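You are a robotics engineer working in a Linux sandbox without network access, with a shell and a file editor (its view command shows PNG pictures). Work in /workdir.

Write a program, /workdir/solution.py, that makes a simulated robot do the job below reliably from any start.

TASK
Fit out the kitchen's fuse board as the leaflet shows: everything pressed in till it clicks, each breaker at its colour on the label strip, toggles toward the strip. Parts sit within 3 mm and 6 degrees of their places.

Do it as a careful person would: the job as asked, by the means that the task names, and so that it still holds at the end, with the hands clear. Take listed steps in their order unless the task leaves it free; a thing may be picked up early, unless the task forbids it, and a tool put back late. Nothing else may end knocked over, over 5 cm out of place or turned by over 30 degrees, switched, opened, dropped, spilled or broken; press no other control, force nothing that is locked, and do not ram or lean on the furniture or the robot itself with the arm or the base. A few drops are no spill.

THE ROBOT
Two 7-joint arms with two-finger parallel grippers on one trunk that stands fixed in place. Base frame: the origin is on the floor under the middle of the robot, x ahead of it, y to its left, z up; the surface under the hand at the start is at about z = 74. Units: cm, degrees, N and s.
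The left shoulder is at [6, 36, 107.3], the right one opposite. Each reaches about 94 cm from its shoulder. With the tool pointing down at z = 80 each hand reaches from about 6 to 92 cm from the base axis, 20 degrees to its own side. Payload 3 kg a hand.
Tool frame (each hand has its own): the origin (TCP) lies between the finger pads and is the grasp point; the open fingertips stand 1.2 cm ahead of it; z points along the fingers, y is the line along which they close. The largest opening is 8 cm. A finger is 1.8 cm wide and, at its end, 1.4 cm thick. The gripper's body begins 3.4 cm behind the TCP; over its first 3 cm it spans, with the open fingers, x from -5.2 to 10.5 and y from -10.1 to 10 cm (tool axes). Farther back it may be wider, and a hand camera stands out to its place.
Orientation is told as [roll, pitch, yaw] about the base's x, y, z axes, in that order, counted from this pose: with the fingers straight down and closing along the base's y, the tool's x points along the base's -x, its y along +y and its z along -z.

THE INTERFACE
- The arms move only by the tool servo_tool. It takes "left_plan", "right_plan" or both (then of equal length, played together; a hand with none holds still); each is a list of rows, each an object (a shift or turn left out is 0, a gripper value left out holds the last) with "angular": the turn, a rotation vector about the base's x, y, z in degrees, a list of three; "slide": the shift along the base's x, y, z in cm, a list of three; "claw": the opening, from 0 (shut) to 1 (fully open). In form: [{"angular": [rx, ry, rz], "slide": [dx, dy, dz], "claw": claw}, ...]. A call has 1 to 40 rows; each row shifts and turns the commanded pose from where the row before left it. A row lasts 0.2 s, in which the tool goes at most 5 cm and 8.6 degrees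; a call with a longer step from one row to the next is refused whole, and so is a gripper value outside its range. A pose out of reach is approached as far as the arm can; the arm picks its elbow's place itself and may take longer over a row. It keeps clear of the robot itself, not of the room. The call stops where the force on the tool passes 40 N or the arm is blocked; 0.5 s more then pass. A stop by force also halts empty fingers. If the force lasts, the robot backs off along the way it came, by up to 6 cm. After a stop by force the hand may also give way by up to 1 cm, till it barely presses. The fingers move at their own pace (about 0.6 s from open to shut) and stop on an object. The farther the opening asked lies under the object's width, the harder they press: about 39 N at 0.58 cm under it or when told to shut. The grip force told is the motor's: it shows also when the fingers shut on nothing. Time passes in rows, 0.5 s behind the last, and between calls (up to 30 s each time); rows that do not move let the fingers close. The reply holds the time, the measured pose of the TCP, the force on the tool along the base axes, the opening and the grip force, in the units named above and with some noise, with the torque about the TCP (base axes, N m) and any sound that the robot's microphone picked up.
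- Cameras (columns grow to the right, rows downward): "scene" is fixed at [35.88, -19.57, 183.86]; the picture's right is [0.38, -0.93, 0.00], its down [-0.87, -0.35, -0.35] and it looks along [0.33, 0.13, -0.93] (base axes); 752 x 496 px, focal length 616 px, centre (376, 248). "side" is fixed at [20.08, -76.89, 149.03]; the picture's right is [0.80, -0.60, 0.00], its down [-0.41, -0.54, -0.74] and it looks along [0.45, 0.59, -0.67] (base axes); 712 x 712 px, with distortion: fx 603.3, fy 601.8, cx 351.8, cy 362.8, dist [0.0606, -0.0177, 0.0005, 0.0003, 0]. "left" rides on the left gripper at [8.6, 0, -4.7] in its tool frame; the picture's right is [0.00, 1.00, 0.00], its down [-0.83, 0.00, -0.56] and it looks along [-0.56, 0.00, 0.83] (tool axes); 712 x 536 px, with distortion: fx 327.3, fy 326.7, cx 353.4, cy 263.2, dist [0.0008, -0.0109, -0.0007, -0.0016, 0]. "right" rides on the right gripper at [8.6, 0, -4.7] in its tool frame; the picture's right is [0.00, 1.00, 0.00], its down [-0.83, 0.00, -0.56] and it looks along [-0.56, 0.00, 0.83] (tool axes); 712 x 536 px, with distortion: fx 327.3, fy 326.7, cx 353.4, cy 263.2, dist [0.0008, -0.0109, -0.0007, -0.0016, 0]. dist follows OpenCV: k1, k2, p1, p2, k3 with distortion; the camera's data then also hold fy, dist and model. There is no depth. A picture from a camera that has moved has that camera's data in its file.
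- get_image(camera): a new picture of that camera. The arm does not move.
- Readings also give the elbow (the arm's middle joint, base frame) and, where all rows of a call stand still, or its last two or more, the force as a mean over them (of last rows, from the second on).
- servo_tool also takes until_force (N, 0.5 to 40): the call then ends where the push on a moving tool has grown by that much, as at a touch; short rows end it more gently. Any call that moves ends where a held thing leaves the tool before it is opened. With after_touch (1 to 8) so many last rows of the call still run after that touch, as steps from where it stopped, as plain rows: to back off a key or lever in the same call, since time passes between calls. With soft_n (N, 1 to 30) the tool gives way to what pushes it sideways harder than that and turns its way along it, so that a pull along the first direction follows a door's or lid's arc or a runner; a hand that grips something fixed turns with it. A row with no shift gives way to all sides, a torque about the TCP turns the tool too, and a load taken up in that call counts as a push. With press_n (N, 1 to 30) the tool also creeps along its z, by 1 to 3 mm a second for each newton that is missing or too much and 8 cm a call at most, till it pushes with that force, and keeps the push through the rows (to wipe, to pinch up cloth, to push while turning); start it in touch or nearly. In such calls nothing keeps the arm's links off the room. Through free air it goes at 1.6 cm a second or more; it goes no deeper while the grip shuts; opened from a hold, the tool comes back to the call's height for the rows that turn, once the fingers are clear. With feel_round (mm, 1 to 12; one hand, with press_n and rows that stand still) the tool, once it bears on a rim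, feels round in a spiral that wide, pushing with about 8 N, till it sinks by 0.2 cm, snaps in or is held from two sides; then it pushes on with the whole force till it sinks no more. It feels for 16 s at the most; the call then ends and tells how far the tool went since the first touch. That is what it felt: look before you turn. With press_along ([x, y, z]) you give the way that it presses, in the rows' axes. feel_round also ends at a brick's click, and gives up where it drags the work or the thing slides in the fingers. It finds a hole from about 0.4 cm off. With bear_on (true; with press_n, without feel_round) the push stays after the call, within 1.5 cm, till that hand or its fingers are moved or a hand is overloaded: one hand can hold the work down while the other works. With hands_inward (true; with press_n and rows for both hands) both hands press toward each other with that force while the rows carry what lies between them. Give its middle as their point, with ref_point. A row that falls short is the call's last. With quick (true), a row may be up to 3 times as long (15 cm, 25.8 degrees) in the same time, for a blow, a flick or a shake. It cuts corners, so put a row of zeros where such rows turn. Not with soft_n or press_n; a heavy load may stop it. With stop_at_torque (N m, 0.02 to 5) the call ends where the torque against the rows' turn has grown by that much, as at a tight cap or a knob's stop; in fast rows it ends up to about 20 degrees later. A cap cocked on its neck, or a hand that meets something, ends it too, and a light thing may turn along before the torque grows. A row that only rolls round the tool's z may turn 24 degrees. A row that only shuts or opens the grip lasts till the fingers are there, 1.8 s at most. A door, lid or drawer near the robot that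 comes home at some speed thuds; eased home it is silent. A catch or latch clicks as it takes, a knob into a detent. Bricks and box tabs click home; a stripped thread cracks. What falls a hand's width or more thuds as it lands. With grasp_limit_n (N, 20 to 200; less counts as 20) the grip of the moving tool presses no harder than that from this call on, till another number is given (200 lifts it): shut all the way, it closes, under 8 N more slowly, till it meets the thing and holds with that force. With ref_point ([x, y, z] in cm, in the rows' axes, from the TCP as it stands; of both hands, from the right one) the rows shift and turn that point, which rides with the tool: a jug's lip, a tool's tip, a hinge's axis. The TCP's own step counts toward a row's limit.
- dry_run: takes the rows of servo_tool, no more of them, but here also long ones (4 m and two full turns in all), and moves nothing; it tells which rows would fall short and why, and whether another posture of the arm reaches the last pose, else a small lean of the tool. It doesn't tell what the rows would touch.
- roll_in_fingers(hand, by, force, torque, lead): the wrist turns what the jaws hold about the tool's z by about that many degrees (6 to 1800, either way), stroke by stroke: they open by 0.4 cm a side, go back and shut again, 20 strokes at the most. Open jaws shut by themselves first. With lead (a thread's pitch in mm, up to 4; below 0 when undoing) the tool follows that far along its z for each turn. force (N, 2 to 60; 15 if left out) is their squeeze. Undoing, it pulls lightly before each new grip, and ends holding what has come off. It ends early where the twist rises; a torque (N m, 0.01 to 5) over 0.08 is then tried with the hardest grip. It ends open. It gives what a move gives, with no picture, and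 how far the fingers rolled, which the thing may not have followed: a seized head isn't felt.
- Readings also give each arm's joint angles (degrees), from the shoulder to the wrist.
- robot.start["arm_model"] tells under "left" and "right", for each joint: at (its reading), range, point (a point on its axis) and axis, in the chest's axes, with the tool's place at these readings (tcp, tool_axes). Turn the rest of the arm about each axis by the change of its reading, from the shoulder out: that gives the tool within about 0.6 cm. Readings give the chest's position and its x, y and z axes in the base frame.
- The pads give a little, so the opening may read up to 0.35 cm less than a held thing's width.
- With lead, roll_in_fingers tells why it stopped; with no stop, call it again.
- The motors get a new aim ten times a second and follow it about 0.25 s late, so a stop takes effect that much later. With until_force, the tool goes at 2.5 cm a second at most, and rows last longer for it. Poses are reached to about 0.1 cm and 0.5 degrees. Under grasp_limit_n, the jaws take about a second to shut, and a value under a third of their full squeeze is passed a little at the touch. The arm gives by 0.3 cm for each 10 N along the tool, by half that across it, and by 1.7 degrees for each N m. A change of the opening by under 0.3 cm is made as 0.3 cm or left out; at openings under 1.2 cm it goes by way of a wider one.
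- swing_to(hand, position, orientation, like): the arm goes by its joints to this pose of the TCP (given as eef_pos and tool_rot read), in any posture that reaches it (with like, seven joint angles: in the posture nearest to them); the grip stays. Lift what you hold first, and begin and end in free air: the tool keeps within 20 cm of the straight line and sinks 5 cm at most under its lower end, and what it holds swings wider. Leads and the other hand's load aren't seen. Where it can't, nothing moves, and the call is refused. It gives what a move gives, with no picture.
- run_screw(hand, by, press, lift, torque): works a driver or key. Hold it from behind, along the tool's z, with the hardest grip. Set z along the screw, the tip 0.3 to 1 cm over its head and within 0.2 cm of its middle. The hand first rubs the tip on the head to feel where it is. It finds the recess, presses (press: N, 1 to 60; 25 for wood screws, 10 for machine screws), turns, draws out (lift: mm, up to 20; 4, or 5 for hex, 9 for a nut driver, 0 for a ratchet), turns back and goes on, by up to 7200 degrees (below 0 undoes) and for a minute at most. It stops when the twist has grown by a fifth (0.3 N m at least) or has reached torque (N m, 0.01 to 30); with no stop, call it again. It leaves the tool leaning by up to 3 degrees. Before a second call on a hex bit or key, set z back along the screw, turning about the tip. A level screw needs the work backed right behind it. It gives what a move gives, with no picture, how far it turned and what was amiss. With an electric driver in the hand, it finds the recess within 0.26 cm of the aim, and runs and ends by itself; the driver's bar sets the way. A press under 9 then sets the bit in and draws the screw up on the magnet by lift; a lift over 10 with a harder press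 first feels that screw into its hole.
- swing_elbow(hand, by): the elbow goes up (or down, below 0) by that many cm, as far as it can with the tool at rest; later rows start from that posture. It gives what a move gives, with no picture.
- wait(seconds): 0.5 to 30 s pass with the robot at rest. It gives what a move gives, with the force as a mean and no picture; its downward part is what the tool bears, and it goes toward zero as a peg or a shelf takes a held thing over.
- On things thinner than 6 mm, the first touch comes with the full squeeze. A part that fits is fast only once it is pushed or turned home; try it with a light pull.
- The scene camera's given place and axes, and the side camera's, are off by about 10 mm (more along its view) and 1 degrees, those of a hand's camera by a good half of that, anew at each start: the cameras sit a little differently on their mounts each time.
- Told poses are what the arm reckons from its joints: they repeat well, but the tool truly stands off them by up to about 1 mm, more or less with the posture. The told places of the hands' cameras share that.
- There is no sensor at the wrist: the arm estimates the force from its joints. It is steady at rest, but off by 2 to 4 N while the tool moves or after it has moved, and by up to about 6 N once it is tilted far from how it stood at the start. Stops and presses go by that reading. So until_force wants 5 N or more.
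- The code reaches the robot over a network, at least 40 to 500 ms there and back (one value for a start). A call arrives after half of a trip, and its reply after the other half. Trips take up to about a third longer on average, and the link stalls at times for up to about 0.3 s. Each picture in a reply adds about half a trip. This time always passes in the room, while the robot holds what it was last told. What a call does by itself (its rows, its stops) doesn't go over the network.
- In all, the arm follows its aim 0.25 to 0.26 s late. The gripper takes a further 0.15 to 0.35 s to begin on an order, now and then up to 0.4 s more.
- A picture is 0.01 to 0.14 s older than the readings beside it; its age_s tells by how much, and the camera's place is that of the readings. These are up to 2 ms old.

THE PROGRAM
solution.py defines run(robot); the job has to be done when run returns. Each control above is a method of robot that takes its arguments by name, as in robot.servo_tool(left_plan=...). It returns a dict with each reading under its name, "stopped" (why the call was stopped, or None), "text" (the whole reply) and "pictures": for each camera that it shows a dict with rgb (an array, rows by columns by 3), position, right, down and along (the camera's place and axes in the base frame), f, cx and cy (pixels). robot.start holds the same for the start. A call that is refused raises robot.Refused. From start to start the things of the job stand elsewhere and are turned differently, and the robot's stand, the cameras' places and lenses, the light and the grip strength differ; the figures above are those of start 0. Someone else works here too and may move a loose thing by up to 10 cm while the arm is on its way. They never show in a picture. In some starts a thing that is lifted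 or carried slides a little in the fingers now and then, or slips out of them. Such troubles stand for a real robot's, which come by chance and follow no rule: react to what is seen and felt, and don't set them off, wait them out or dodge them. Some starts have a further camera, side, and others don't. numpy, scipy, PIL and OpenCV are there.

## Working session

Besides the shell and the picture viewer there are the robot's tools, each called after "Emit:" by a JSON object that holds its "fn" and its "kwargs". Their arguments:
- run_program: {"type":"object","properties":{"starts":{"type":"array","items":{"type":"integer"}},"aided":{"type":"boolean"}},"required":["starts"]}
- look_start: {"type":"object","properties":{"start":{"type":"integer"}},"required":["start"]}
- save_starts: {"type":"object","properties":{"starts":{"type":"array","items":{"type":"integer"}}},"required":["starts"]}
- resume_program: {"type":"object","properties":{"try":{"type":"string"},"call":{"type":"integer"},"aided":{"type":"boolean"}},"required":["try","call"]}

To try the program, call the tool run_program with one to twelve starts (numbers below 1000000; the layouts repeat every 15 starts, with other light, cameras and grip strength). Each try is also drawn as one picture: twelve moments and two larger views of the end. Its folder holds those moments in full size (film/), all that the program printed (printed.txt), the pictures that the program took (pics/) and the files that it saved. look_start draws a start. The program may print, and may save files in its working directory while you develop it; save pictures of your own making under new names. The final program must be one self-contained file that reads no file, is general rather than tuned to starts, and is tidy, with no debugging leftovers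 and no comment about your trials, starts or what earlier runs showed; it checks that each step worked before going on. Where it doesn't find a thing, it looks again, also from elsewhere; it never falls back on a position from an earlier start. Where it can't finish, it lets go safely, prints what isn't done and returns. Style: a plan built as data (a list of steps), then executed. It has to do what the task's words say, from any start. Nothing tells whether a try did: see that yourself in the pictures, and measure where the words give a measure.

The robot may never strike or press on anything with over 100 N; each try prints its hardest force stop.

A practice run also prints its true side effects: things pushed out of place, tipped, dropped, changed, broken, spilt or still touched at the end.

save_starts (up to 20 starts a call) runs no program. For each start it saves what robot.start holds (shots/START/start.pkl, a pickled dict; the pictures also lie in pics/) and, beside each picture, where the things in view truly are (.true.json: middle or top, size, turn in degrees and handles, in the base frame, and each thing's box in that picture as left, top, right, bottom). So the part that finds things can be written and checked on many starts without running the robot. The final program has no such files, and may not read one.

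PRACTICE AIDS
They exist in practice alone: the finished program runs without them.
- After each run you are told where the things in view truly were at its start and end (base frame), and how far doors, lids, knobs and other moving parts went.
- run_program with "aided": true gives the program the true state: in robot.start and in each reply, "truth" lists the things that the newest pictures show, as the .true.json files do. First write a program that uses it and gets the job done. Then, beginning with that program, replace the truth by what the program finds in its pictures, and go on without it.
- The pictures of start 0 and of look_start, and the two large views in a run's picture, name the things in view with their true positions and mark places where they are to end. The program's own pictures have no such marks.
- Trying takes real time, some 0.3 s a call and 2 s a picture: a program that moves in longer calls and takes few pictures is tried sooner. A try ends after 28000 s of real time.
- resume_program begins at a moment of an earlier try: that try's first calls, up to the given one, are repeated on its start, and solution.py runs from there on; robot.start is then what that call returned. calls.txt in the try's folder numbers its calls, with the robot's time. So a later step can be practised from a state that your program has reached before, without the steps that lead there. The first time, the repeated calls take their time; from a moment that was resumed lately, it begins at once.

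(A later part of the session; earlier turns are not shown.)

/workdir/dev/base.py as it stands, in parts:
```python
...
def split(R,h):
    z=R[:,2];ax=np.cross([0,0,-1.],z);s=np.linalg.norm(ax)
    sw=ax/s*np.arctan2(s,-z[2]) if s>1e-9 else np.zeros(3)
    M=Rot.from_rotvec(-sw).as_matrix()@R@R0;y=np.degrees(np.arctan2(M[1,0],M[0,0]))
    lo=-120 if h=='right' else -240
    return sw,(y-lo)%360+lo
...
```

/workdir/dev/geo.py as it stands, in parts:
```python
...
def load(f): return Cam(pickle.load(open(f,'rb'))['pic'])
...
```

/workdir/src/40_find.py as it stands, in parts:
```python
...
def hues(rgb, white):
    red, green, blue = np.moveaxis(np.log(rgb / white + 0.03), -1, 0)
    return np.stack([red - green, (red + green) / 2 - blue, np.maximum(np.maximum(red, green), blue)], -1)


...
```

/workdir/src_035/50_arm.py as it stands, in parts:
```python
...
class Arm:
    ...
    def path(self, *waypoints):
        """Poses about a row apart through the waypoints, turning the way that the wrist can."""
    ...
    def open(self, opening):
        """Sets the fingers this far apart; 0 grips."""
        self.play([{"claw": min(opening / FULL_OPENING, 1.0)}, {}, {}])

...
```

Emit:
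{"fn": "run_program", "kwargs": {"starts": [111,112,113,114,115,116], "aided": true}}

```text
start 111: the program ran to its end; ended at 1636 s after 737 calls; force stops 0; side effects: none; picture: runs/037_start111/film.png
truly, at the start (base frame, cm): cable grommet middle [86.2, 26.2, 74.8], turned -91.0 degrees; cable grommet middle [60.0, -62.7, 74.8], turned -118.0 degrees; cable grommet middle [92.5, -46.9, 74.8], turned -94.0 degrees; green earth bar middle [87.2, -42.2, 75.2], turned -99.0 degrees; blue neutral bar middle [78.0, 11.8, 75.2], turned -114.0 degrees; blue neutral bar middle [91.0, 17.8, 75.2], turned -100.0 degrees; red main switch middle [78.6, 2.6, 77.6], turned -98.0 degrees; black trip switch middle [60.2, 6.2, 77.6], turned -92.0 degrees; purple breaker middle [64.2, -46.4, 77.6], turned -94.0 degrees; blue breaker middle [59.3, 20.1, 77.6], turned -89.0 degrees; orange breaker middle [74.4, -47.1, 77.6], turned -106.0 degrees; green breaker middle [77.1, 18.9, 77.6], turned -82.0 degrees; white blank middle [64.8, 26.2, 77.3], turned -98.0 degrees; black trip switch middle [78.7, -40.3, 77.6], turned -70.0 degrees; purple breaker middle [59.1, 15.4, 77.6], turned -97.0 degrees; purple breaker middle [64.1, -55.3, 77.6], turned -90.0 degrees
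truly, at the end (base frame, cm): cable grommet middle [83.2, -17.0, 75.7], turned -153.0 degrees; cable grommet middle [83.2, -7.0, 75.7], turned 106.0 degrees; cable grommet middle [83.2, -27.0, 75.7], turned 135.0 degrees; green earth bar middle [78.6, -7.0, 76.8], turned -91.0 degrees; blue neutral bar middle [78.6, -17.0, 76.8], turned -90.0 degrees; blue neutral bar middle [78.6, -27.0, 76.8], turned -90.0 degrees; red main switch middle [71.5, -4.4, 79.4], turned -90.0 degrees; black trip switch middle [71.5, -8.0, 79.4], turned -90.0 degrees; purple breaker middle [71.5, -25.1, 79.4], turned -90.0 degrees; blue breaker middle [71.5, -12.5, 79.4], turned -90.0 degrees; orange breaker middle [71.5, -14.3, 79.4], turned -90.0 degrees; green breaker middle [71.5, -28.7, 79.4], turned -90.0 degrees; white blank middle [71.5, -30.5, 79.1], turned -90.0 degrees; black trip switch middle [71.5, -20.6, 79.4], turned -90.0 degrees; purple breaker middle [71.5, -10.7, 79.4], turned -90.0 degrees; purple breaker middle [71.5, -23.3, 79.4], turned -90.0 degrees
label 3 of the strip: the part left the fingers; looking again.
label 10 of the strip: the part left the fingers; looking again.
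All parts clicked home.
real 1257 s, 737 calls, 435 MB

start 112: the program ran to its end; ended at 1066 s after 587 calls; force stops 0; side effects: none; picture: runs/037_start112/film.png
truly, at the start (base frame, cm): cable grommet middle [82.2, 29.5, 74.8], turned -94.0 degrees; cable grommet middle [65.3, -63.9, 74.8], turned -126.0 degrees; cable grommet middle [89.3, -56.7, 74.8], turned -85.0 degrees; green earth bar middle [86.0, -47.2, 75.2], turned -69.0 degrees; blue neutral bar middle [87.0, 8.9, 75.2], turned -60.0 degrees; blue neutral bar middle [86.7, 24.2, 75.2], turned -95.0 degrees; red main switch middle [75.7, 6.5, 77.6], turned -70.0 degrees; black trip switch middle [59.8, 6.2, 77.6], turned -102.0 degrees; purple breaker middle [59.1, -48.1, 77.6], turned -96.0 degrees; blue breaker middle [64.6, 19.5, 77.6], turned -66.0 degrees; orange breaker middle [71.3, -46.7, 77.6], turned -81.0 degrees; green breaker middle [79.1, 20.7, 77.6], turned -94.0 degrees; white blank middle [62.6, 26.9, 77.3], turned -83.0 degrees; black trip switch middle [76.8, -41.4, 77.6], turned -88.0 degrees; purple breaker middle [59.2, 11.6, 77.6], turned -94.0 degrees; purple breaker middle [64.2, -53.8, 77.6], turned -93.0 degrees
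truly, at the end (base frame, cm): cable grommet middle [83.2, -27.0, 75.7], turned -110.0 degrees; cable grommet middle [83.2, -7.0, 75.7], turned -167.0 degrees; cable grommet middle [83.2, -17.0, 75.7], turned -70.0 degrees; green earth bar middle [78.6, -7.0, 76.8], turned -90.0 degrees; blue neutral bar middle [78.6, -27.0, 76.8], turned -90.0 degrees; blue neutral bar middle [78.6, -17.0, 76.8], turned -90.0 degrees; red main switch middle [71.5, -4.4, 79.4], turned -90.0 degrees; black trip switch middle [71.5, -8.0, 79.4], turned -90.0 degrees; purple breaker middle [71.5, -23.3, 79.4], turned -90.0 degrees; blue breaker middle [71.5, -12.5, 79.4], turned -90.0 degrees; orange breaker middle [71.5, -14.3, 79.4], turned -90.0 degrees; green breaker middle [71.5, -28.7, 79.4], turned -90.0 degrees; white blank middle [71.5, -30.5, 79.1], turned -90.0 degrees; black trip switch middle [71.5, -20.6, 79.4], turned -90.0 degrees; purple breaker middle [71.5, -10.7, 79.4], turned -90.0 degrees; purple breaker middle [71.5, -25.1, 79.4], turned -90.0 degrees
All parts clicked home.
real 901 s, 587 calls, 435 MB

start 113: the program ran to its end; ended at 4636 s after 1638 calls; force stops 18, the hardest at 46 N; side effects: none; picture: runs/037_start113/film.png
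truly, at the start (base frame, cm): cable grommet middle [72.7, 29.7, 74.8], turned -82.0 degrees; cable grommet middle [60.3, -59.3, 74.8], turned -51.0 degrees; cable grommet middle [93.6, -43.2, 74.8], turned -85.0 degrees; green earth bar middle [86.3, -46.9, 75.2], turned -73.0 degrees; blue neutral bar middle [82.0, 6.7, 75.2], turned -77.0 degrees; blue neutral bar middle [83.4, 23.6, 75.2], turned -115.0 degrees; red main switch middle [74.8, 3.1, 77.6], turned -86.0 degrees; black trip switch middle [60.2, 1.7, 77.6], turned -101.0 degrees; purple breaker middle [62.6, -49.7, 77.6], turned -89.0 degrees; blue breaker middle [63.8, 19.8, 77.6], turned -94.0 degrees; orange breaker middle [76.5, -48.5, 77.6], turned -72.0 degrees; green breaker middle [69.8, 8.3, 77.6], turned -98.0 degrees; white blank middle [65.4, 26.6, 77.3], turned -70.0 degrees; black trip switch middle [73.6, -41.4, 77.6], turned -101.0 degrees; purple breaker middle [61.7, 15.7, 77.6], turned -98.0 degrees; purple breaker middle [72.0, -60.0, 77.6], turned -62.0 degrees
truly, at the end (base frame, cm): cable grommet middle [83.2, -17.0, 75.7], turned -53.0 degrees; cable grommet middle [83.2, -7.0, 75.7], turned -108.0 degrees; cable grommet middle [83.2, -27.0, 75.7], turned -106.0 degrees; green earth bar middle [78.6, -7.0, 76.8], turned -90.0 degrees; blue neutral bar middle [78.6, -27.0, 76.8], turned 90.0 degrees; blue neutral bar middle [78.6, -17.0, 76.8], turned -90.0 degrees; red main switch middle [71.5, -4.4, 79.4], turned -90.0 degrees; black trip switch middle [72.1, -42.3, 77.6], turned -30.0 degrees; purple breaker middle [62.6, -49.7, 77.6], turned -89.0 degrees; blue breaker middle [63.8, 19.8, 77.6], turned -94.0 degrees; orange breaker middle [76.5, -48.5, 77.6], turned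 -72.0 degrees; green breaker middle [69.8, 8.3, 77.6], turned -98.0 degrees; white blank middle [69.9, 30.0, 77.3], turned -150.0 degrees; black trip switch middle [76.7, -66.4, 77.6], turned 150.0 degrees; purple breaker middle [61.7, 15.7, 77.6], turned -98.0 degrees; purple breaker middle [72.0, -60.0, 77.6], turned -62.0 degrees
right hole: the hand met something on its way; looking again.
right rib: the part left the fingers; looking again.
label 2 of the strip: the white module did not click; looking again.
label 2 of the strip: the white module did not click; looking again.
label 2 of the strip: the white module did not click; looking again.
label 2 of the strip: the white module did not click; looking again.
label 2 of the strip: the white module did not click; looking again.
label 2 of the strip: the white module did not click; looking again.
label 2 of the strip: the hand met something on its way; looking again.
label 2 of the strip: the hand met something on its way; looking again.
label 2 of the strip: the hand met something on its way; looking again.
label 2 of the strip: the hand met something on its way; looking again.
label 2 of the strip: the hand met something on its way; looking again.
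Stopped: the hand met something on its way. Not fitted: white module at label 2 of the strip; white module at label 3 of the strip; purple module at label 4 of the strip; blue module at label 5 of the strip; orange module at label 6 of the strip; green module at label 7 of the strip; white module at label 8 of the strip; white module at label 9 of the strip; white module at label 10 of the strip; purple module at label 11 of the strip; purple module at label 12 of the strip; orange module at label 13 of the strip; green module at label 14 of the strip; white module at label 15 of the strip.
real 4530 s, 1638 calls, 499 MB

start 114: the program ran to its end; ended at 1486 s after 786 calls; force stops 0; side effects: none; picture: runs/037_start114/film.png
truly, at the start (base frame, cm): cable grommet middle [70.4, 12.0, 74.8], turned -87.0 degrees; cable grommet middle [68.3, -59.8, 74.8], turned -73.0 degrees; cable grommet middle [81.5, -55.5, 74.8], turned -62.0 degrees; green earth bar middle [93.1, -43.8, 75.2], turned -93.0 degrees; blue neutral bar middle [85.9, 5.6, 75.2], turned -64.0 degrees; blue neutral bar middle [92.5, 20.5, 75.2], turned -74.0 degrees; red main switch middle [72.6, 4.4, 77.6], turned -112.0 degrees; black trip switch middle [61.7, 2.1, 77.6], turned -90.0 degrees; purple breaker middle [61.0, -46.0, 77.6], turned -91.0 degrees; blue breaker middle [62.9, 19.3, 77.6], turned -117.0 degrees; orange breaker middle [61.4, -35.3, 77.6], turned -117.0 degrees; green breaker middle [73.2, 17.8, 77.6], turned -74.0 degrees; white blank middle [62.8, 29.0, 77.3], turned -63.0 degrees; black trip switch middle [78.0, -42.0, 77.6], turned -101.0 degrees; purple breaker middle [59.0, 11.9, 77.6], turned -85.0 degrees; purple breaker middle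 [62.3, -54.1, 77.6], turned -71.0 degrees
truly, at the end (base frame, cm): cable grommet middle [83.2, -27.0, 75.7], turned -86.0 degrees; cable grommet middle [83.2, -7.0, 75.7], turned -151.0 degrees; cable grommet middle [83.2, -17.0, 75.7], turned -75.0 degrees; green earth bar middle [78.6, -7.0, 76.8], turned 90.0 degrees; blue neutral bar middle [78.6, -17.0, 76.8], turned -90.0 degrees; blue neutral bar middle [78.6, -27.0, 76.8], turned -90.0 degrees; red main switch middle [71.5, -4.4, 79.4], turned -90.0 degrees; black trip switch middle [71.5, -8.0, 79.4], turned -90.0 degrees; purple breaker middle [71.5, -23.3, 79.4], turned -90.0 degrees; blue breaker middle [71.5, -12.5, 79.4], turned -90.0 degrees; orange breaker middle [71.5, -14.3, 79.4], turned -90.0 degrees; green breaker middle [71.5, -28.7, 79.4], turned -90.0 degrees; white blank middle [71.5, -30.5, 79.1], turned -90.0 degrees; black trip switch middle [71.5, -20.6, 79.4], turned -90.0 degrees; purple breaker middle [71.5, -10.7, 79.4], turned -90.0 degrees; purple breaker middle [71.5, -25.1, 79.4], turned -90.0 degrees
left rib: the part left the fingers; looking again.
middle rib: the part left the fingers; looking again.
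label 11 of the strip: the part left the fingers; looking again.
All parts clicked home.
real 1208 s, 786 calls, 436 MB

start 115: the program ran to its end; ended at 1134 s after 610 calls; force stops 0; side effects: none; picture: runs/037_start115/film.png
truly, at the start (base frame, cm): cable grommet middle [75.5, 29.5, 74.8], turned -52.0 degrees; cable grommet middle [67.5, -65.6, 74.8], turned -78.0 degrees; cable grommet middle [74.4, -46.9, 74.8], turned -97.0 degrees; green earth bar middle [84.3, -37.7, 75.2], turned -117.0 degrees; blue neutral bar middle [72.2, 9.9, 75.2], turned -94.0 degrees; blue neutral bar middle [85.8, 23.3, 75.2], turned -112.0 degrees; red main switch middle [76.0, 2.2, 77.6], turned -91.0 degrees; black trip switch middle [59.1, 5.9, 77.6], turned -89.0 degrees; purple breaker middle [63.0, -48.9, 77.6], turned -110.0 degrees; blue breaker middle [64.4, 18.1, 77.6], turned -83.0 degrees; orange breaker middle [82.4, -50.1, 77.6], turned -90.0 degrees; green breaker middle [74.6, 17.1, 77.6], turned -98.0 degrees; white blank middle [63.2, 24.4, 77.3], turned -98.0 degrees; black trip switch middle [73.4, -40.6, 77.6], turned -80.0 degrees; purple breaker middle [61.3, 12.4, 77.6], turned -108.0 degrees; purple breaker middle [62.9, -54.5, 77.6], turned -89.0 degrees
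truly, at the end (base frame, cm): cable grommet middle [83.2, -17.0, 75.7], turned -116.0 degrees; cable grommet middle [83.2, -7.0, 75.7], turned -124.0 degrees; cable grommet middle [83.2, -27.0, 75.7], turned -52.0 degrees; green earth bar middle [78.6, -7.0, 76.8], turned -90.0 degrees; blue neutral bar middle [78.6, -27.0, 76.8], turned -90.0 degrees; blue neutral bar middle [78.6, -17.0, 76.8], turned -90.0 degrees; red main switch middle [71.5, -4.4, 79.4], turned -90.0 degrees; black trip switch middle [71.5, -8.0, 79.4], turned -90.0 degrees; purple breaker middle [71.5, -10.7, 79.4], turned -90.0 degrees; blue breaker middle [71.5, -12.5, 79.4], turned -90.0 degrees; orange breaker middle [71.5, -14.3, 79.4], turned -90.0 degrees; green breaker middle [71.5, -28.7, 79.4], turned -90.0 degrees; white blank middle [71.5, -30.5, 79.1], turned -90.0 degrees; black trip switch middle [71.5, -20.6, 79.4], turned -90.0 degrees; purple breaker middle [71.5, -25.1, 79.4], turned -90.0 degrees; purple breaker middle [71.5, -23.3, 79.4], turned -90.0 degrees
All parts clicked home.
real 942 s, 610 calls, 435 MB

start 116: the program ran to its end; ended at 1272 s after 574 calls; force stops 0; side effects: none; picture: runs/037_start116/film.png
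truly, at the start (base frame, cm): cable grommet middle [76.8, 25.8, 74.8], turned -105.0 degrees; cable grommet middle [67.7, -64.0, 74.8], turned -82.0 degrees; cable grommet middle [87.4, -45.6, 74.8], turned -77.0 degrees; green earth bar middle [83.2, -42.8, 75.2], turned -88.0 degrees; blue neutral bar middle [85.9, 6.2, 75.2], turned -96.0 degrees; blue neutral bar middle [83.9, 22.2, 75.2], turned -109.0 degrees; red main switch middle [78.8, 5.9, 77.6], turned -75.0 degrees; black trip switch middle [62.0, 3.9, 77.6], turned -92.0 degrees; purple breaker middle [62.4, -47.8, 77.6], turned -71.0 degrees; blue breaker middle [59.1, 20.7, 77.6], turned -83.0 degrees; orange breaker middle [74.8, -47.4, 77.6], turned -88.0 degrees; green breaker middle [74.4, 20.6, 77.6], turned -84.0 degrees; white blank middle [65.2, 29.9, 77.3], turned -95.0 degrees; black trip switch middle [75.7, -39.6, 77.6], turned -92.0 degrees; purple breaker middle [60.1, 15.4, 77.6], turned -80.0 degrees; purple breaker middle [63.4, -53.4, 77.6], turned -101.0 degrees
truly, at the end (base frame, cm): cable grommet middle [83.2, -27.0, 75.7], turned -102.0 degrees; cable grommet middle [83.2, -7.0, 75.7], turned -122.0 degrees; cable grommet middle [83.2, -17.0, 75.7], turned -56.0 degrees; green earth bar middle [78.6, -7.0, 76.8], turned -90.0 degrees; blue neutral bar middle [78.6, -27.0, 76.8], turned -90.0 degrees; blue neutral bar middle [78.6, -17.0, 76.8], turned -90.0 degrees; red main switch middle [71.5, -4.4, 79.4], turned -90.0 degrees; black trip switch middle [71.5, -8.0, 79.4], turned -90.0 degrees; purple breaker middle [71.5, -25.1, 79.4], turned -90.0 degrees; blue breaker middle [71.5, -12.5, 79.4], turned -90.0 degrees; orange breaker middle [71.5, -14.3, 79.4],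 turned -90.0 degrees; green breaker middle [71.5, -28.7, 79.4], turned -90.0 degrees; white blank middle [71.5, -30.5, 79.1], turned -90.0 degrees; black trip switch middle [71.5, -20.6, 79.4], turned -90.0 degrees; purple breaker middle [71.5, -23.3, 79.4], turned -90.0 degrees; purple breaker middle [71.5, -10.7, 79.4], turned -90.0 degrees
All parts clicked home.
real 1007 s, 574 calls, 435 MB
```

```bash
cd /workdir; L=runs/037_start113/log.txt; head -c 1500 <(grep -E "^board|^parts" $L | head -2); echo; grep -n -B4 -m1 "met something" $L | cut -c1-330; echo ...; grep -E "^MOVE|^  !(press_home|take|reach|set_down|choose)" $L | cut -c1-200 | head -40
```

```text
board [ 75.01 -16.98  74.  ]/[0. 0. 0.] {'left': array([ 0.53, -0.3 , -0.03,  0.25,  0.03,  0.28]), 'right': array([ 0.27, -0.4 , -0.49,  0.39,  0.52, -0.42])} t55
parts t135 missing [] greb(86.2,-46.8,17 q0.69) blub(83.4,23.6,-25 q0.65) blub(82.0,6.7,12 q0.57) redu(74.8,3.1,4 q0.90) puru(61.7,15.7,-8 q0.68) bluu(63.8,19.8,-4 q0.64) orau(76.0,12.9,2 q0.66) greu(69.8,8.3,-8 q0.85) puru(62.7,-49.7,1 q0.60) puru(72.1,-60.0,27 q0.47) orau(76.6,-48.5,18 q0.36) greu(60.6,-40.2,-36 q0.82) grom(72.7,29.7,-28 q0.79) grom(93.5,-43.1,-17 q0.51) grom(60.4,-59.2,27 q0.63) whiu(65.3,26.6,19 q0.67) whiu(72.6,-53.3,-3 q0.68) whiu(60.0,0.9,-11 q0.48) whiu(60.3,2.6,-11 q0.45) whiu(73.4,-42.2,-11 q0.37) whiu(73.8,-40.5,-10 q0.23)

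107-  place [ 0.11 -0.02  0.  ]/[ 0. -0. -0.] share 1.00 True
108-    c117 r n2  [93.48, -43.02, 87.05] [-0.4, 39.9, 162.3] F [-0.7, -2.6, -0.7] op 4.54 0.0 t 297.7 
109-    c118 r n23 until=6  [93.75, -43.06, 77.25] [-0.1, 40.8, 162.4] F [-0.3, -1.9, -0.4] op 4.54 0.1 t 303.1 ['the right forearm leant on something, up to 26 N']
110-    c119 r n2 until=8  [93.79, -43.15, 77.17] [-0.8, 40.6, 162.0] F [-1.4, 0.2, 0.5] op 4.54 0.2 t 304.6 ['the right forearm leant on something, up to 44 N', 'hardest press of base, trunk or arm so far: 44 N', 'stops so far: 1', 'stopped in row 2 (right hand): the arm was blocked (forearm on something outside); the com']
111:  !take: the hand met something on its way
...
MOVE c51 for grommet left hole: right grommet [ 60.41 -59.25  74.82] w3.0/4.6 tilt20 head57 st51.0 -> SEAT tilt20 head0 st68.9 cost 2.2 t4.9
MOVE c75 for grommet middle hole: left grommet [72.73 29.66 74.82] w3.0/4.6 tilt5 head-118 st59.8 -> park[71.5  -7.98] up0 tilt5 head-45 st69.0 cost 7.7 t7.9
MOVE c93 for grommet middle hole: right grommet [71.5  -7.98 77.12] w3.0/4.6 tilt10 head45 st60.0 -> SEAT tilt10 head0 st68.3 cost 1.0 t5.5
MOVE c113 for grommet right hole: right grommet [ 93.52 -43.12  74.82] w3.0/4.6 tilt40 head163 st70.8 -> park[ 71.51 -25.98] up0 tilt40 head75 st65.3 cost 14.1 t3.1
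  !take: the hand met something on its way
MOVE c193 for grommet right hole: right grommet [ 93.5  -43.16  74.83] w3.0/4.6 tilt30 head-7 st71.6 -> park[ 71.51 -22.98] up0 tilt30 head15 st50.8 cost 17.0 t5.9
MOVE c209 for grommet right hole: right grommet [ 71.51 -22.98  77.12] w3.0/4.6 tilt5 head45 st57.2 -> SEAT tilt5 head0 st68.0 cost 1.0 t1.1
MOVE c233 for green bar left rib: right green bar [ 86.26 -46.86  75.25] w1.4/4.7 tilt10 head137 st70.5 -> SEAT tilt10 head90 st71.4 cost 15.4 t2.8
MOVE c257 for blue bar middle rib: left blue bar [83.34 23.6  75.25] w7.0/8.0 tilt15 head-25 st66.1 -> park[ 71.5  -10.98] up0 tilt15 head-30 st67.8 cost 8.2 t5.7
MOVE c275 for blue bar middle rib: right blue bar [ 71.5  -10.98  77.55] w7.0/8.0 tilt5 head-30 st60.9 -> SEAT tilt5 head0 st65.3 cost 0.9 t5.0
MOVE c298 for blue bar right rib: left red module [74.82  3.15 77.64] w4.5/6.1 tilt0 head-85 st67.9 -> park[77.51 30.02] up0 tilt0 head-60 st63.5 cost 0.6 t5.9
MOVE c315 for blue bar right rib: left blue bar [82.01  6.69 75.25] w1.4/6.0 tilt10 head-213 st70.4 -> park[71.5  -7.98] up0 tilt10 head-180 st68.0 cost 21.0 t2.4
  !set_down: the part left the fingers
MOVE c390 for blue bar right rib: left blue bar [81.75  7.86 74.69] w0.0/0.0 tilt15 head-195 st68.7 -> drag[80.77  6.91] up90 tilt15 head-195 st68.3 cost 66.4 t63.5
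MOVE c410 for blue bar right rib: left blue bar [80.79  5.78 74.69] w0.0/0.0 tilt15 head-210 st69.2 -> drag[76.73  4.5 ] up90 tilt15 head-210 st66.2 cost 64.1 t62.5
MOVE c433 for blue bar right rib: right blue bar [76.65  3.3  74.69] w7.0/8.0 tilt10 head78 st70.9 -> park[ 76.59 -64.96] up110 tilt30 head60 st68.2 cost 35.6 t63.6
MOVE c462 for blue bar right rib: right blue bar [ 76.31 -65.57  74.81] w7.0/8.0 tilt47 head-120 st69.3 -> park[ 71.34 -67.76] up15 tilt30 head60 st65.2 cost 15.4 t41.7
MOVE c491 for blue bar right rib: right blue bar [ 71.2  -67.98  75.25] w7.0/8.0 tilt0 head60 st64.8 -> SEAT tilt0 head0 st65.1 cost 0.3 t2.3
MOVE c515 for red module label 1 of the strip: left red module [77.45 30.08 77.63] w4.5/6.1 tilt5 head-60 st62.4 -> SEAT tilt5 head-90 st67.6 cost 0.1 t2.4
MOVE c539 for white module label 2 of the strip: right white module [ 72.57 -53.3   77.3 ] w4.5/6.1 tilt0 head87 st60.4 -> SEAT tilt0 head90 st62.9 cost 0.9 t3.2
  !press_home: the white module did not click
MOVE c639 for white module label 2 of the strip: right white module [ 80.21 -53.9   77.3 ] w4.5/6.1 tilt0 head150 st68.1 -> SEAT tilt0 head90 st62.9 cost 1.1 t3.4
  !press_home: the white module did not click
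MOVE c751 for white module label 2 of the strip: left white module [65.34 26.6  77.3 ] w4.5/6.1 tilt5 head-71 st51.0 -> SEAT tilt5 head-90 st69.0 cost 1.4 t5.6
  !press_home: the white module did not click
MOVE c857 for white module label 2 of the strip: left white module [70.08 29.79 77.3 ] w4.5/6.1 tilt5 head-29 st54.7 -> SEAT tilt5 head-90 st69.0 cost 1.4 t7.1
  !press_home: the white module did not click
MOVE c961 for white module label 2 of the strip: left white module [70.13 30.09 77.3 ] w4.5/6.1 tilt5 head-90 st55.9 -> SEAT tilt5 head-90 st69.0 cost 1.4 t5.3
  !press_home: the white module did not click
MOVE c1067 for white module label 2 of the strip: left white module [69.92 30.03 77.3 ] w4.5/6.1 tilt5 head-150 st57.0 -> SEAT tilt5 head-90 st69.0 cost 1.5 t5.9
  !press_home: the white module did not click
MOVE c1185 for white module label 2 of the strip: right white module [ 73.83 -42.25  77.34] w4.5/6.1 tilt2 head77 st59.6 -> SEAT tilt0 head90 st62.9 cost 1.6 t3.8
  !press_home: the hand met something on its way
MOVE c1266 for white module label 2 of the strip: right white module [59.99  0.87 77.3 ] w4.5/6.1 tilt0 head79 st56.7 -> SEAT tilt0 head90 st62.9 cost 2.0 t3.2
  !press_home: the hand met something on its way
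MOVE c1366 for white module label 2 of the strip: right white module [ 71.46 -42.07  77.3 ] w4.5/6.1 tilt0 head30 st57.1 -> SEAT tilt0 head90 st62.9 cost 1.7 t3.6
  !press_home: the hand met something on its way
MOVE c1458 for white module label 2 of the strip: right white module [ 77.44 -66.86  77.33] w4.5/6.1 tilt2 head149 st68.9 -> SEAT tilt0 head90 st62.9 cost 2.1 t3.1
  !press_home: the hand met something on its way
MOVE c1538 for white module label 2 of the strip: right white module [ 73.03 -42.82  77.32] w4.5/6.1 tilt0 head151 st59.2 -> SEAT tilt0 head90 st62.9 cost 1.7 t4.1
```

```bash
cd /workdir; python3 - <<'E'
import glob,os,cv2,numpy as np
ims=[]
for r in ('runs/037_start113','runs/037_start112'):
    fs=sorted((f for f in glob.glob(r+'/pics/*.png') if '/000_' not in f and 'scene' not in f and 'side' not in f),key=lambda f:int(os.path.basename(f).split('_')[0]))
    ims.append(np.hstack([cv2.imread(fs[k])[::-1,::-1][100:480] for k in (4,11)]))
cv2.imwrite('v/a.png',np.vstack(ims))
E
```

```text
(no output)
```

View /workdir/v/a.png

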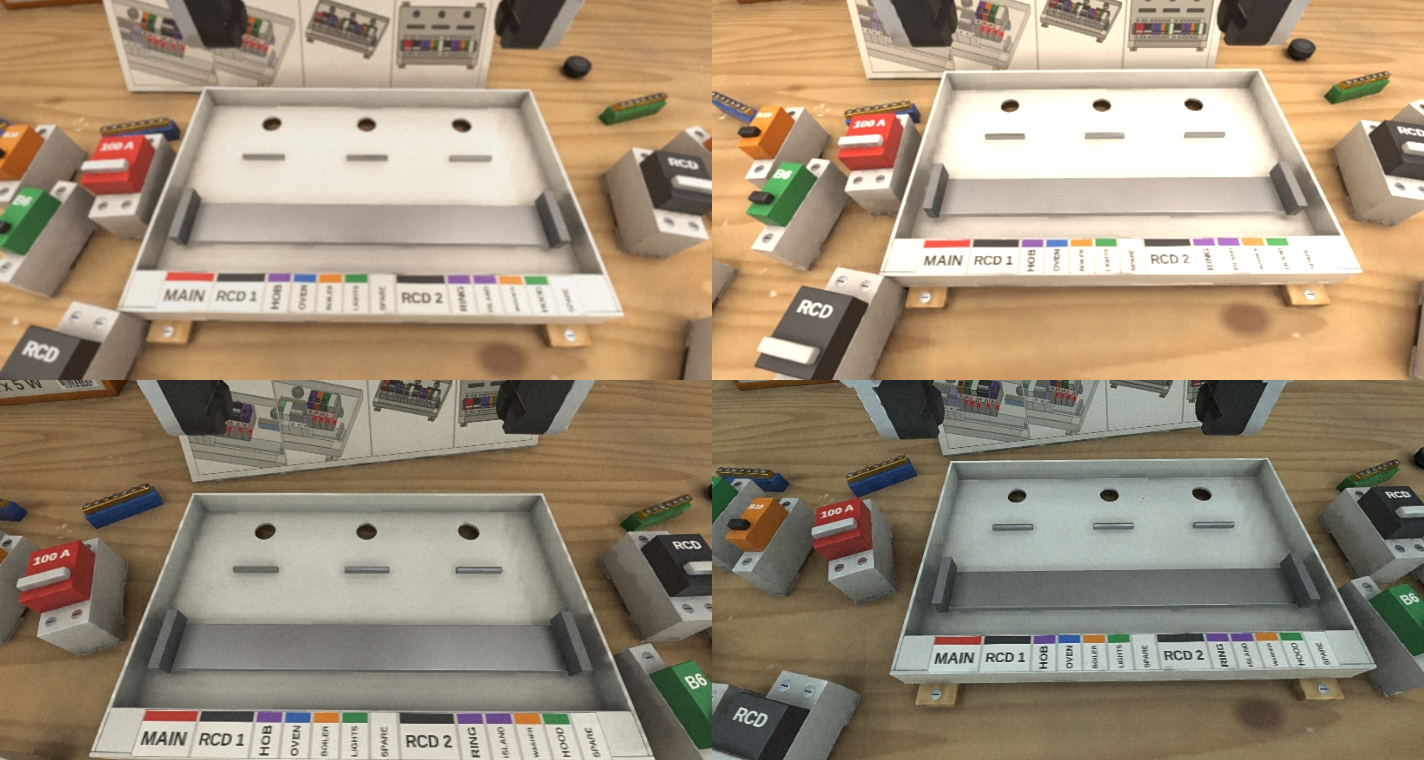

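```bash
cd /workdir; export OMP_NUM_THREADS=1; grep -l "leant" runs/*/log.txt; grep -h -o "the [a-z]* [a-z]* leant on something, up to [0-9]* N" runs/*/log.txt | sort | uniq -c | head; cat > /tmp/t.py <<'E'
exec(open('/workdir/dev/lib.py').read())
rows={}
for f in sorted(glob.glob('/workdir/runs/*/rec.pk')):
    try: S=[x for x in pickle.load(open(f,'rb')) if x[0]=='survey']
    except Exception: continue
    if S and 'pal' in S[0][3]:
        for cam,(w,t) in S[0][3]['pal'].items(): rows[f.split('start')[1][:-7]+cam[0]]=(w,t,os.path.isdir(f[:-6]+'pics'))
o=sorted(rows,key=lambda k:rows[k][0].max());print(len(o))
for k in o[:5]+o[len(o)//2:len(o)//2+2]+o[-14:]: print(k,rows[k][0].round(2),rows[k][1].round(2),hues(rows[k][1],rows[k][0]).round(2),rows[k][2])
E
python3 /tmp/t.py; ls shots | wc -l; ls runs/*/pics -d | wc -l
```

```text
runs/024_start69/log.txt
runs/026_start84/log.txt
runs/028_start95/log.txt
runs/028_start99/log.txt
runs/034_start110/log.txt
runs/037_start113/log.txt
      1 the left forearm leant on something, up to 10 N
      1 the left forearm leant on something, up to 11 N
      1 the left forearm leant on something, up to 13 N
      4 the left forearm leant on something, up to 22 N
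      2 the left forearm leant on something, up to 23 N
      2 the left forearm leant on something, up to 24 N
      1 the left forearm leant on something, up to 25 N
      1 the left forearm leant on something, up to 30 N
      1 the left forearm leant on something, up to 34 N
      1 the left forearm leant on something, up to 40 N
130
75l [0.6  0.57 0.52] [0.37 0.29 0.21] [ 0.17  0.32 -0.44] False
108l [0.63 0.58 0.52] [0.4 0.3 0.2] [ 0.19  0.34 -0.42] True
75r [0.66 0.62 0.56] [0.43 0.34 0.23] [ 0.19  0.33 -0.37] False
53r [0.66 0.65 0.55] [0.42 0.34 0.23] [ 0.18  0.33 -0.4 ] False
105r [0.67 0.68 0.66] [0.44 0.37 0.28] [ 0.19  0.33 -0.37] False
101l [0.81 0.76 0.7 ] [0.5  0.39 0.28] [ 0.18  0.32 -0.44] True
71r [0.82 0.82 0.8 ] [0.53 0.45 0.35] [ 0.17  0.3  -0.38] False
113r [0.95 0.93 0.87] [0.68 0.54 0.39] [ 0.19  0.34 -0.3 ] True
102l [0.96 0.91 0.84] [0.58 0.47 0.34] [ 0.16  0.29 -0.45] False
109l [0.96 0.93 0.88] [0.65 0.53 0.39] [ 0.17  0.32 -0.34] True
107r [0.96 0.96 0.94] [0.69 0.57 0.43] [ 0.19  0.35 -0.29] True
69l [0.96 0.97 0.94] [0.67 0.56 0.42] [ 0.17  0.33 -0.33] False
51r [0.98 0.95 0.92] [0.66 0.54 0.41] [ 0.18  0.32 -0.34] False
109r [0.98 0.91 0.84] [0.73 0.56 0.38] [ 0.19  0.39 -0.25] True
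110l [0.98 0.98 0.97] [0.61 0.51 0.4 ] [ 0.17  0.3  -0.43] True
59r [0.99 0.95 0.89] [0.69 0.54 0.4 ] [ 0.18  0.34 -0.32] False
59l [0.99 0.96 0.94] [0.63 0.51 0.39] [ 0.18  0.32 -0.4 ] False
113l [0.99 0.95 0.88] [0.68 0.54 0.39] [ 0.17  0.33 -0.33] True
115l [1.   1.   0.99] [0.62 0.51 0.41] [ 0.18  0.29 -0.43] True
99r [1.   1.   0.93] [0.69 0.57 0.4 ] [ 0.19  0.36 -0.33] False
107l [1. 1. 1.] [0.73 0.61 0.47] [ 0.17  0.34 -0.27] True
27
29
```

Emit:
{"fn": "save_starts", "kwargs": {"starts": [200,201,202,203,204,205,206,207,208,209,210,211,212,213,214,215,216,217,218,113]}}

```text
shots/200: start.pkl, pics/000_scene.true.json, pics/000_right.true.json, pics/000_left.true.json, pics/000_side.true.json
shots/201: start.pkl, pics/000_scene.true.json, pics/000_right.true.json, pics/000_left.true.json, pics/000_side.true.json
shots/202: start.pkl, pics/000_scene.true.json, pics/000_right.true.json, pics/000_left.true.json, pics/000_side.true.json
shots/203: start.pkl, pics/000_scene.true.json, pics/000_right.true.json, pics/000_left.true.json, pics/000_side.true.json
shots/204: start.pkl, pics/000_scene.true.json, pics/000_right.true.json, pics/000_left.true.json, pics/000_side.true.json
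shots/205: start.pkl, pics/000_scene.true.json, pics/000_right.true.json, pics/000_left.true.json, pics/000_side.true.json
shots/206: start.pkl, pics/000_scene.true.json, pics/000_right.true.json, pics/000_left.true.json, pics/000_side.true.json
shots/207: start.pkl, pics/000_scene.true.json, pics/000_right.true.json, pics/000_left.true.json, pics/000_side.true.json
shots/208: start.pkl, pics/000_scene.true.json, pics/000_right.true.json, pics/000_left.true.json, pics/000_side.true.json
shots/209: start.pkl, pics/000_scene.true.json, pics/000_right.true.json, pics/000_left.true.json, pics/000_side.true.json
shots/210: start.pkl, pics/000_scene.true.json, pics/000_right.true.json, pics/000_left.true.json, pics/000_side.true.json
shots/211: start.pkl, pics/000_scene.true.json, pics/000_right.true.json, pics/000_left.true.json, pics/000_side.true.json
shots/212: start.pkl, pics/000_scene.true.json, pics/000_right.true.json, pics/000_left.true.json, pics/000_side.true.json
shots/213: start.pkl, pics/000_scene.true.json, pics/000_right.true.json, pics/000_left.true.json, pics/000_side.true.json
shots/214: start.pkl, pics/000_scene.true.json, pics/000_right.true.json, pics/000_left.true.json, pics/000_side.true.json
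shots/215: start.pkl, pics/000_scene.true.json, pics/000_right.true.json, pics/000_left.true.json, pics/000_side.true.json
shots/216: start.pkl, pics/000_scene.true.json, pics/000_right.true.json, pics/000_left.true.json, pics/000_side.true.json
shots/217: start.pkl, pics/000_scene.true.json, pics/000_right.true.json, pics/000_left.true.json, pics/000_side.true.json
shots/218: start.pkl, pics/000_scene.true.json, pics/000_right.true.json, pics/000_left.true.json, pics/000_side.true.json
shots/113: start.pkl, pics/000_scene.true.json, pics/000_right.true.json, pics/000_left.true.json, pics/000_side.true.json
```

```bash
cd /workdir; ls; wc -l src/*.py; cp -r src src_037; cat build.sh; ls dev; ls runs | tail -40
```

```text
build.sh
dev
pics
runs
shots
solution.py
src
src_020
src_025
src_026
src_026a
src_026b
src_027
src_029
src_032
src_033
src_035
src_rake
start0
v
   139 src/10_geometry.py
   166 src/20_shapes.py
   169 src/30_view.py
   373 src/40_find.py
   199 src/50_arm.py
   333 src/60_grasp.py
   286 src/70_bench.py
   227 src/80_job.py
    86 src/90_debug.py
  1978 total
#!/bin/bash
cd /workdir
python3 - "$1" <<'P'
import sys,glob,ast
fs=sorted(glob.glob('src/[0-8]*.py' if sys.argv[1]=='final' else 'src/[0-9]*.py'))
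s='\n\n\n'.join(open(f).read().strip('\n') for f in fs)+'\n'
ast.parse(s);open('solution.py','w').write(s);print(s.count('\n'),'lines',sys.argv[1] or 'dev')
P
base.py
cal.pk
closeups.py
col.pk
crop.py
dims.pk
e30.py
e31.py
e32.py
ed.py
edgefit.py
final_032.py
final_035.py
fitboard.py
found.pk
geo.py
h3.pk
head.py
lib.py
mk1200.py
mkresume.py
show.py
stress.py
t1.py
t_a.py
t_b.py
t_cal.py
t_cal2.py
t_cal3.py
t_cal4.py
t_cal5.py
t_cap.py
t_carry.py
t_col.py
t_col2.py
t_dims.py
t_drop.py
t_edge.py
t_es.py
t_ev.py
t_fall.py
t_find.py
t_first.py
t_first2.py
t_fit.py
t_h.py
t_h2.py
t_h3.py
t_hb.py
t_hold.py
t_hold2.py
t_hook.py
t_hr.py
t_hue.py
t_hv.py
t_ins.py
t_last.py
t_lost.py
t_lw.py
t_mv.py
t_nc.py
t_p1.py
t_pad.py
t_place.py
t_plan.py
t_q.py
t_rake.py
t_rake2.py
t_riv.py
t_rk2.py
t_rk3.py
t_s.py
t_sl2.py
t_slips.py
t_sym.py
t_tab.py
t_tog.py
t_tray.py
t_why.py
t_x.py
t_y.py
x_drag.py
028_start94
028_start95
028_start96
028_start97
028_start98
028_start99
029_start100
029_start101
029_start102
029_start103
029_start104
029_start105
030_start101
031_start101
032_start1200
032_start1201
032_start1202
032_start1203
032_start1204
032_start1205
033_start1200
034_start106
034_start107
034_start108
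034_start109
034_start110
034_start1204
035_start1206
035_start1207
035_start1208
035_start1209
035_start1210
035_start1211
036_start1211
037_start111
037_start112
037_start113
037_start114
037_start115
037_start116
```

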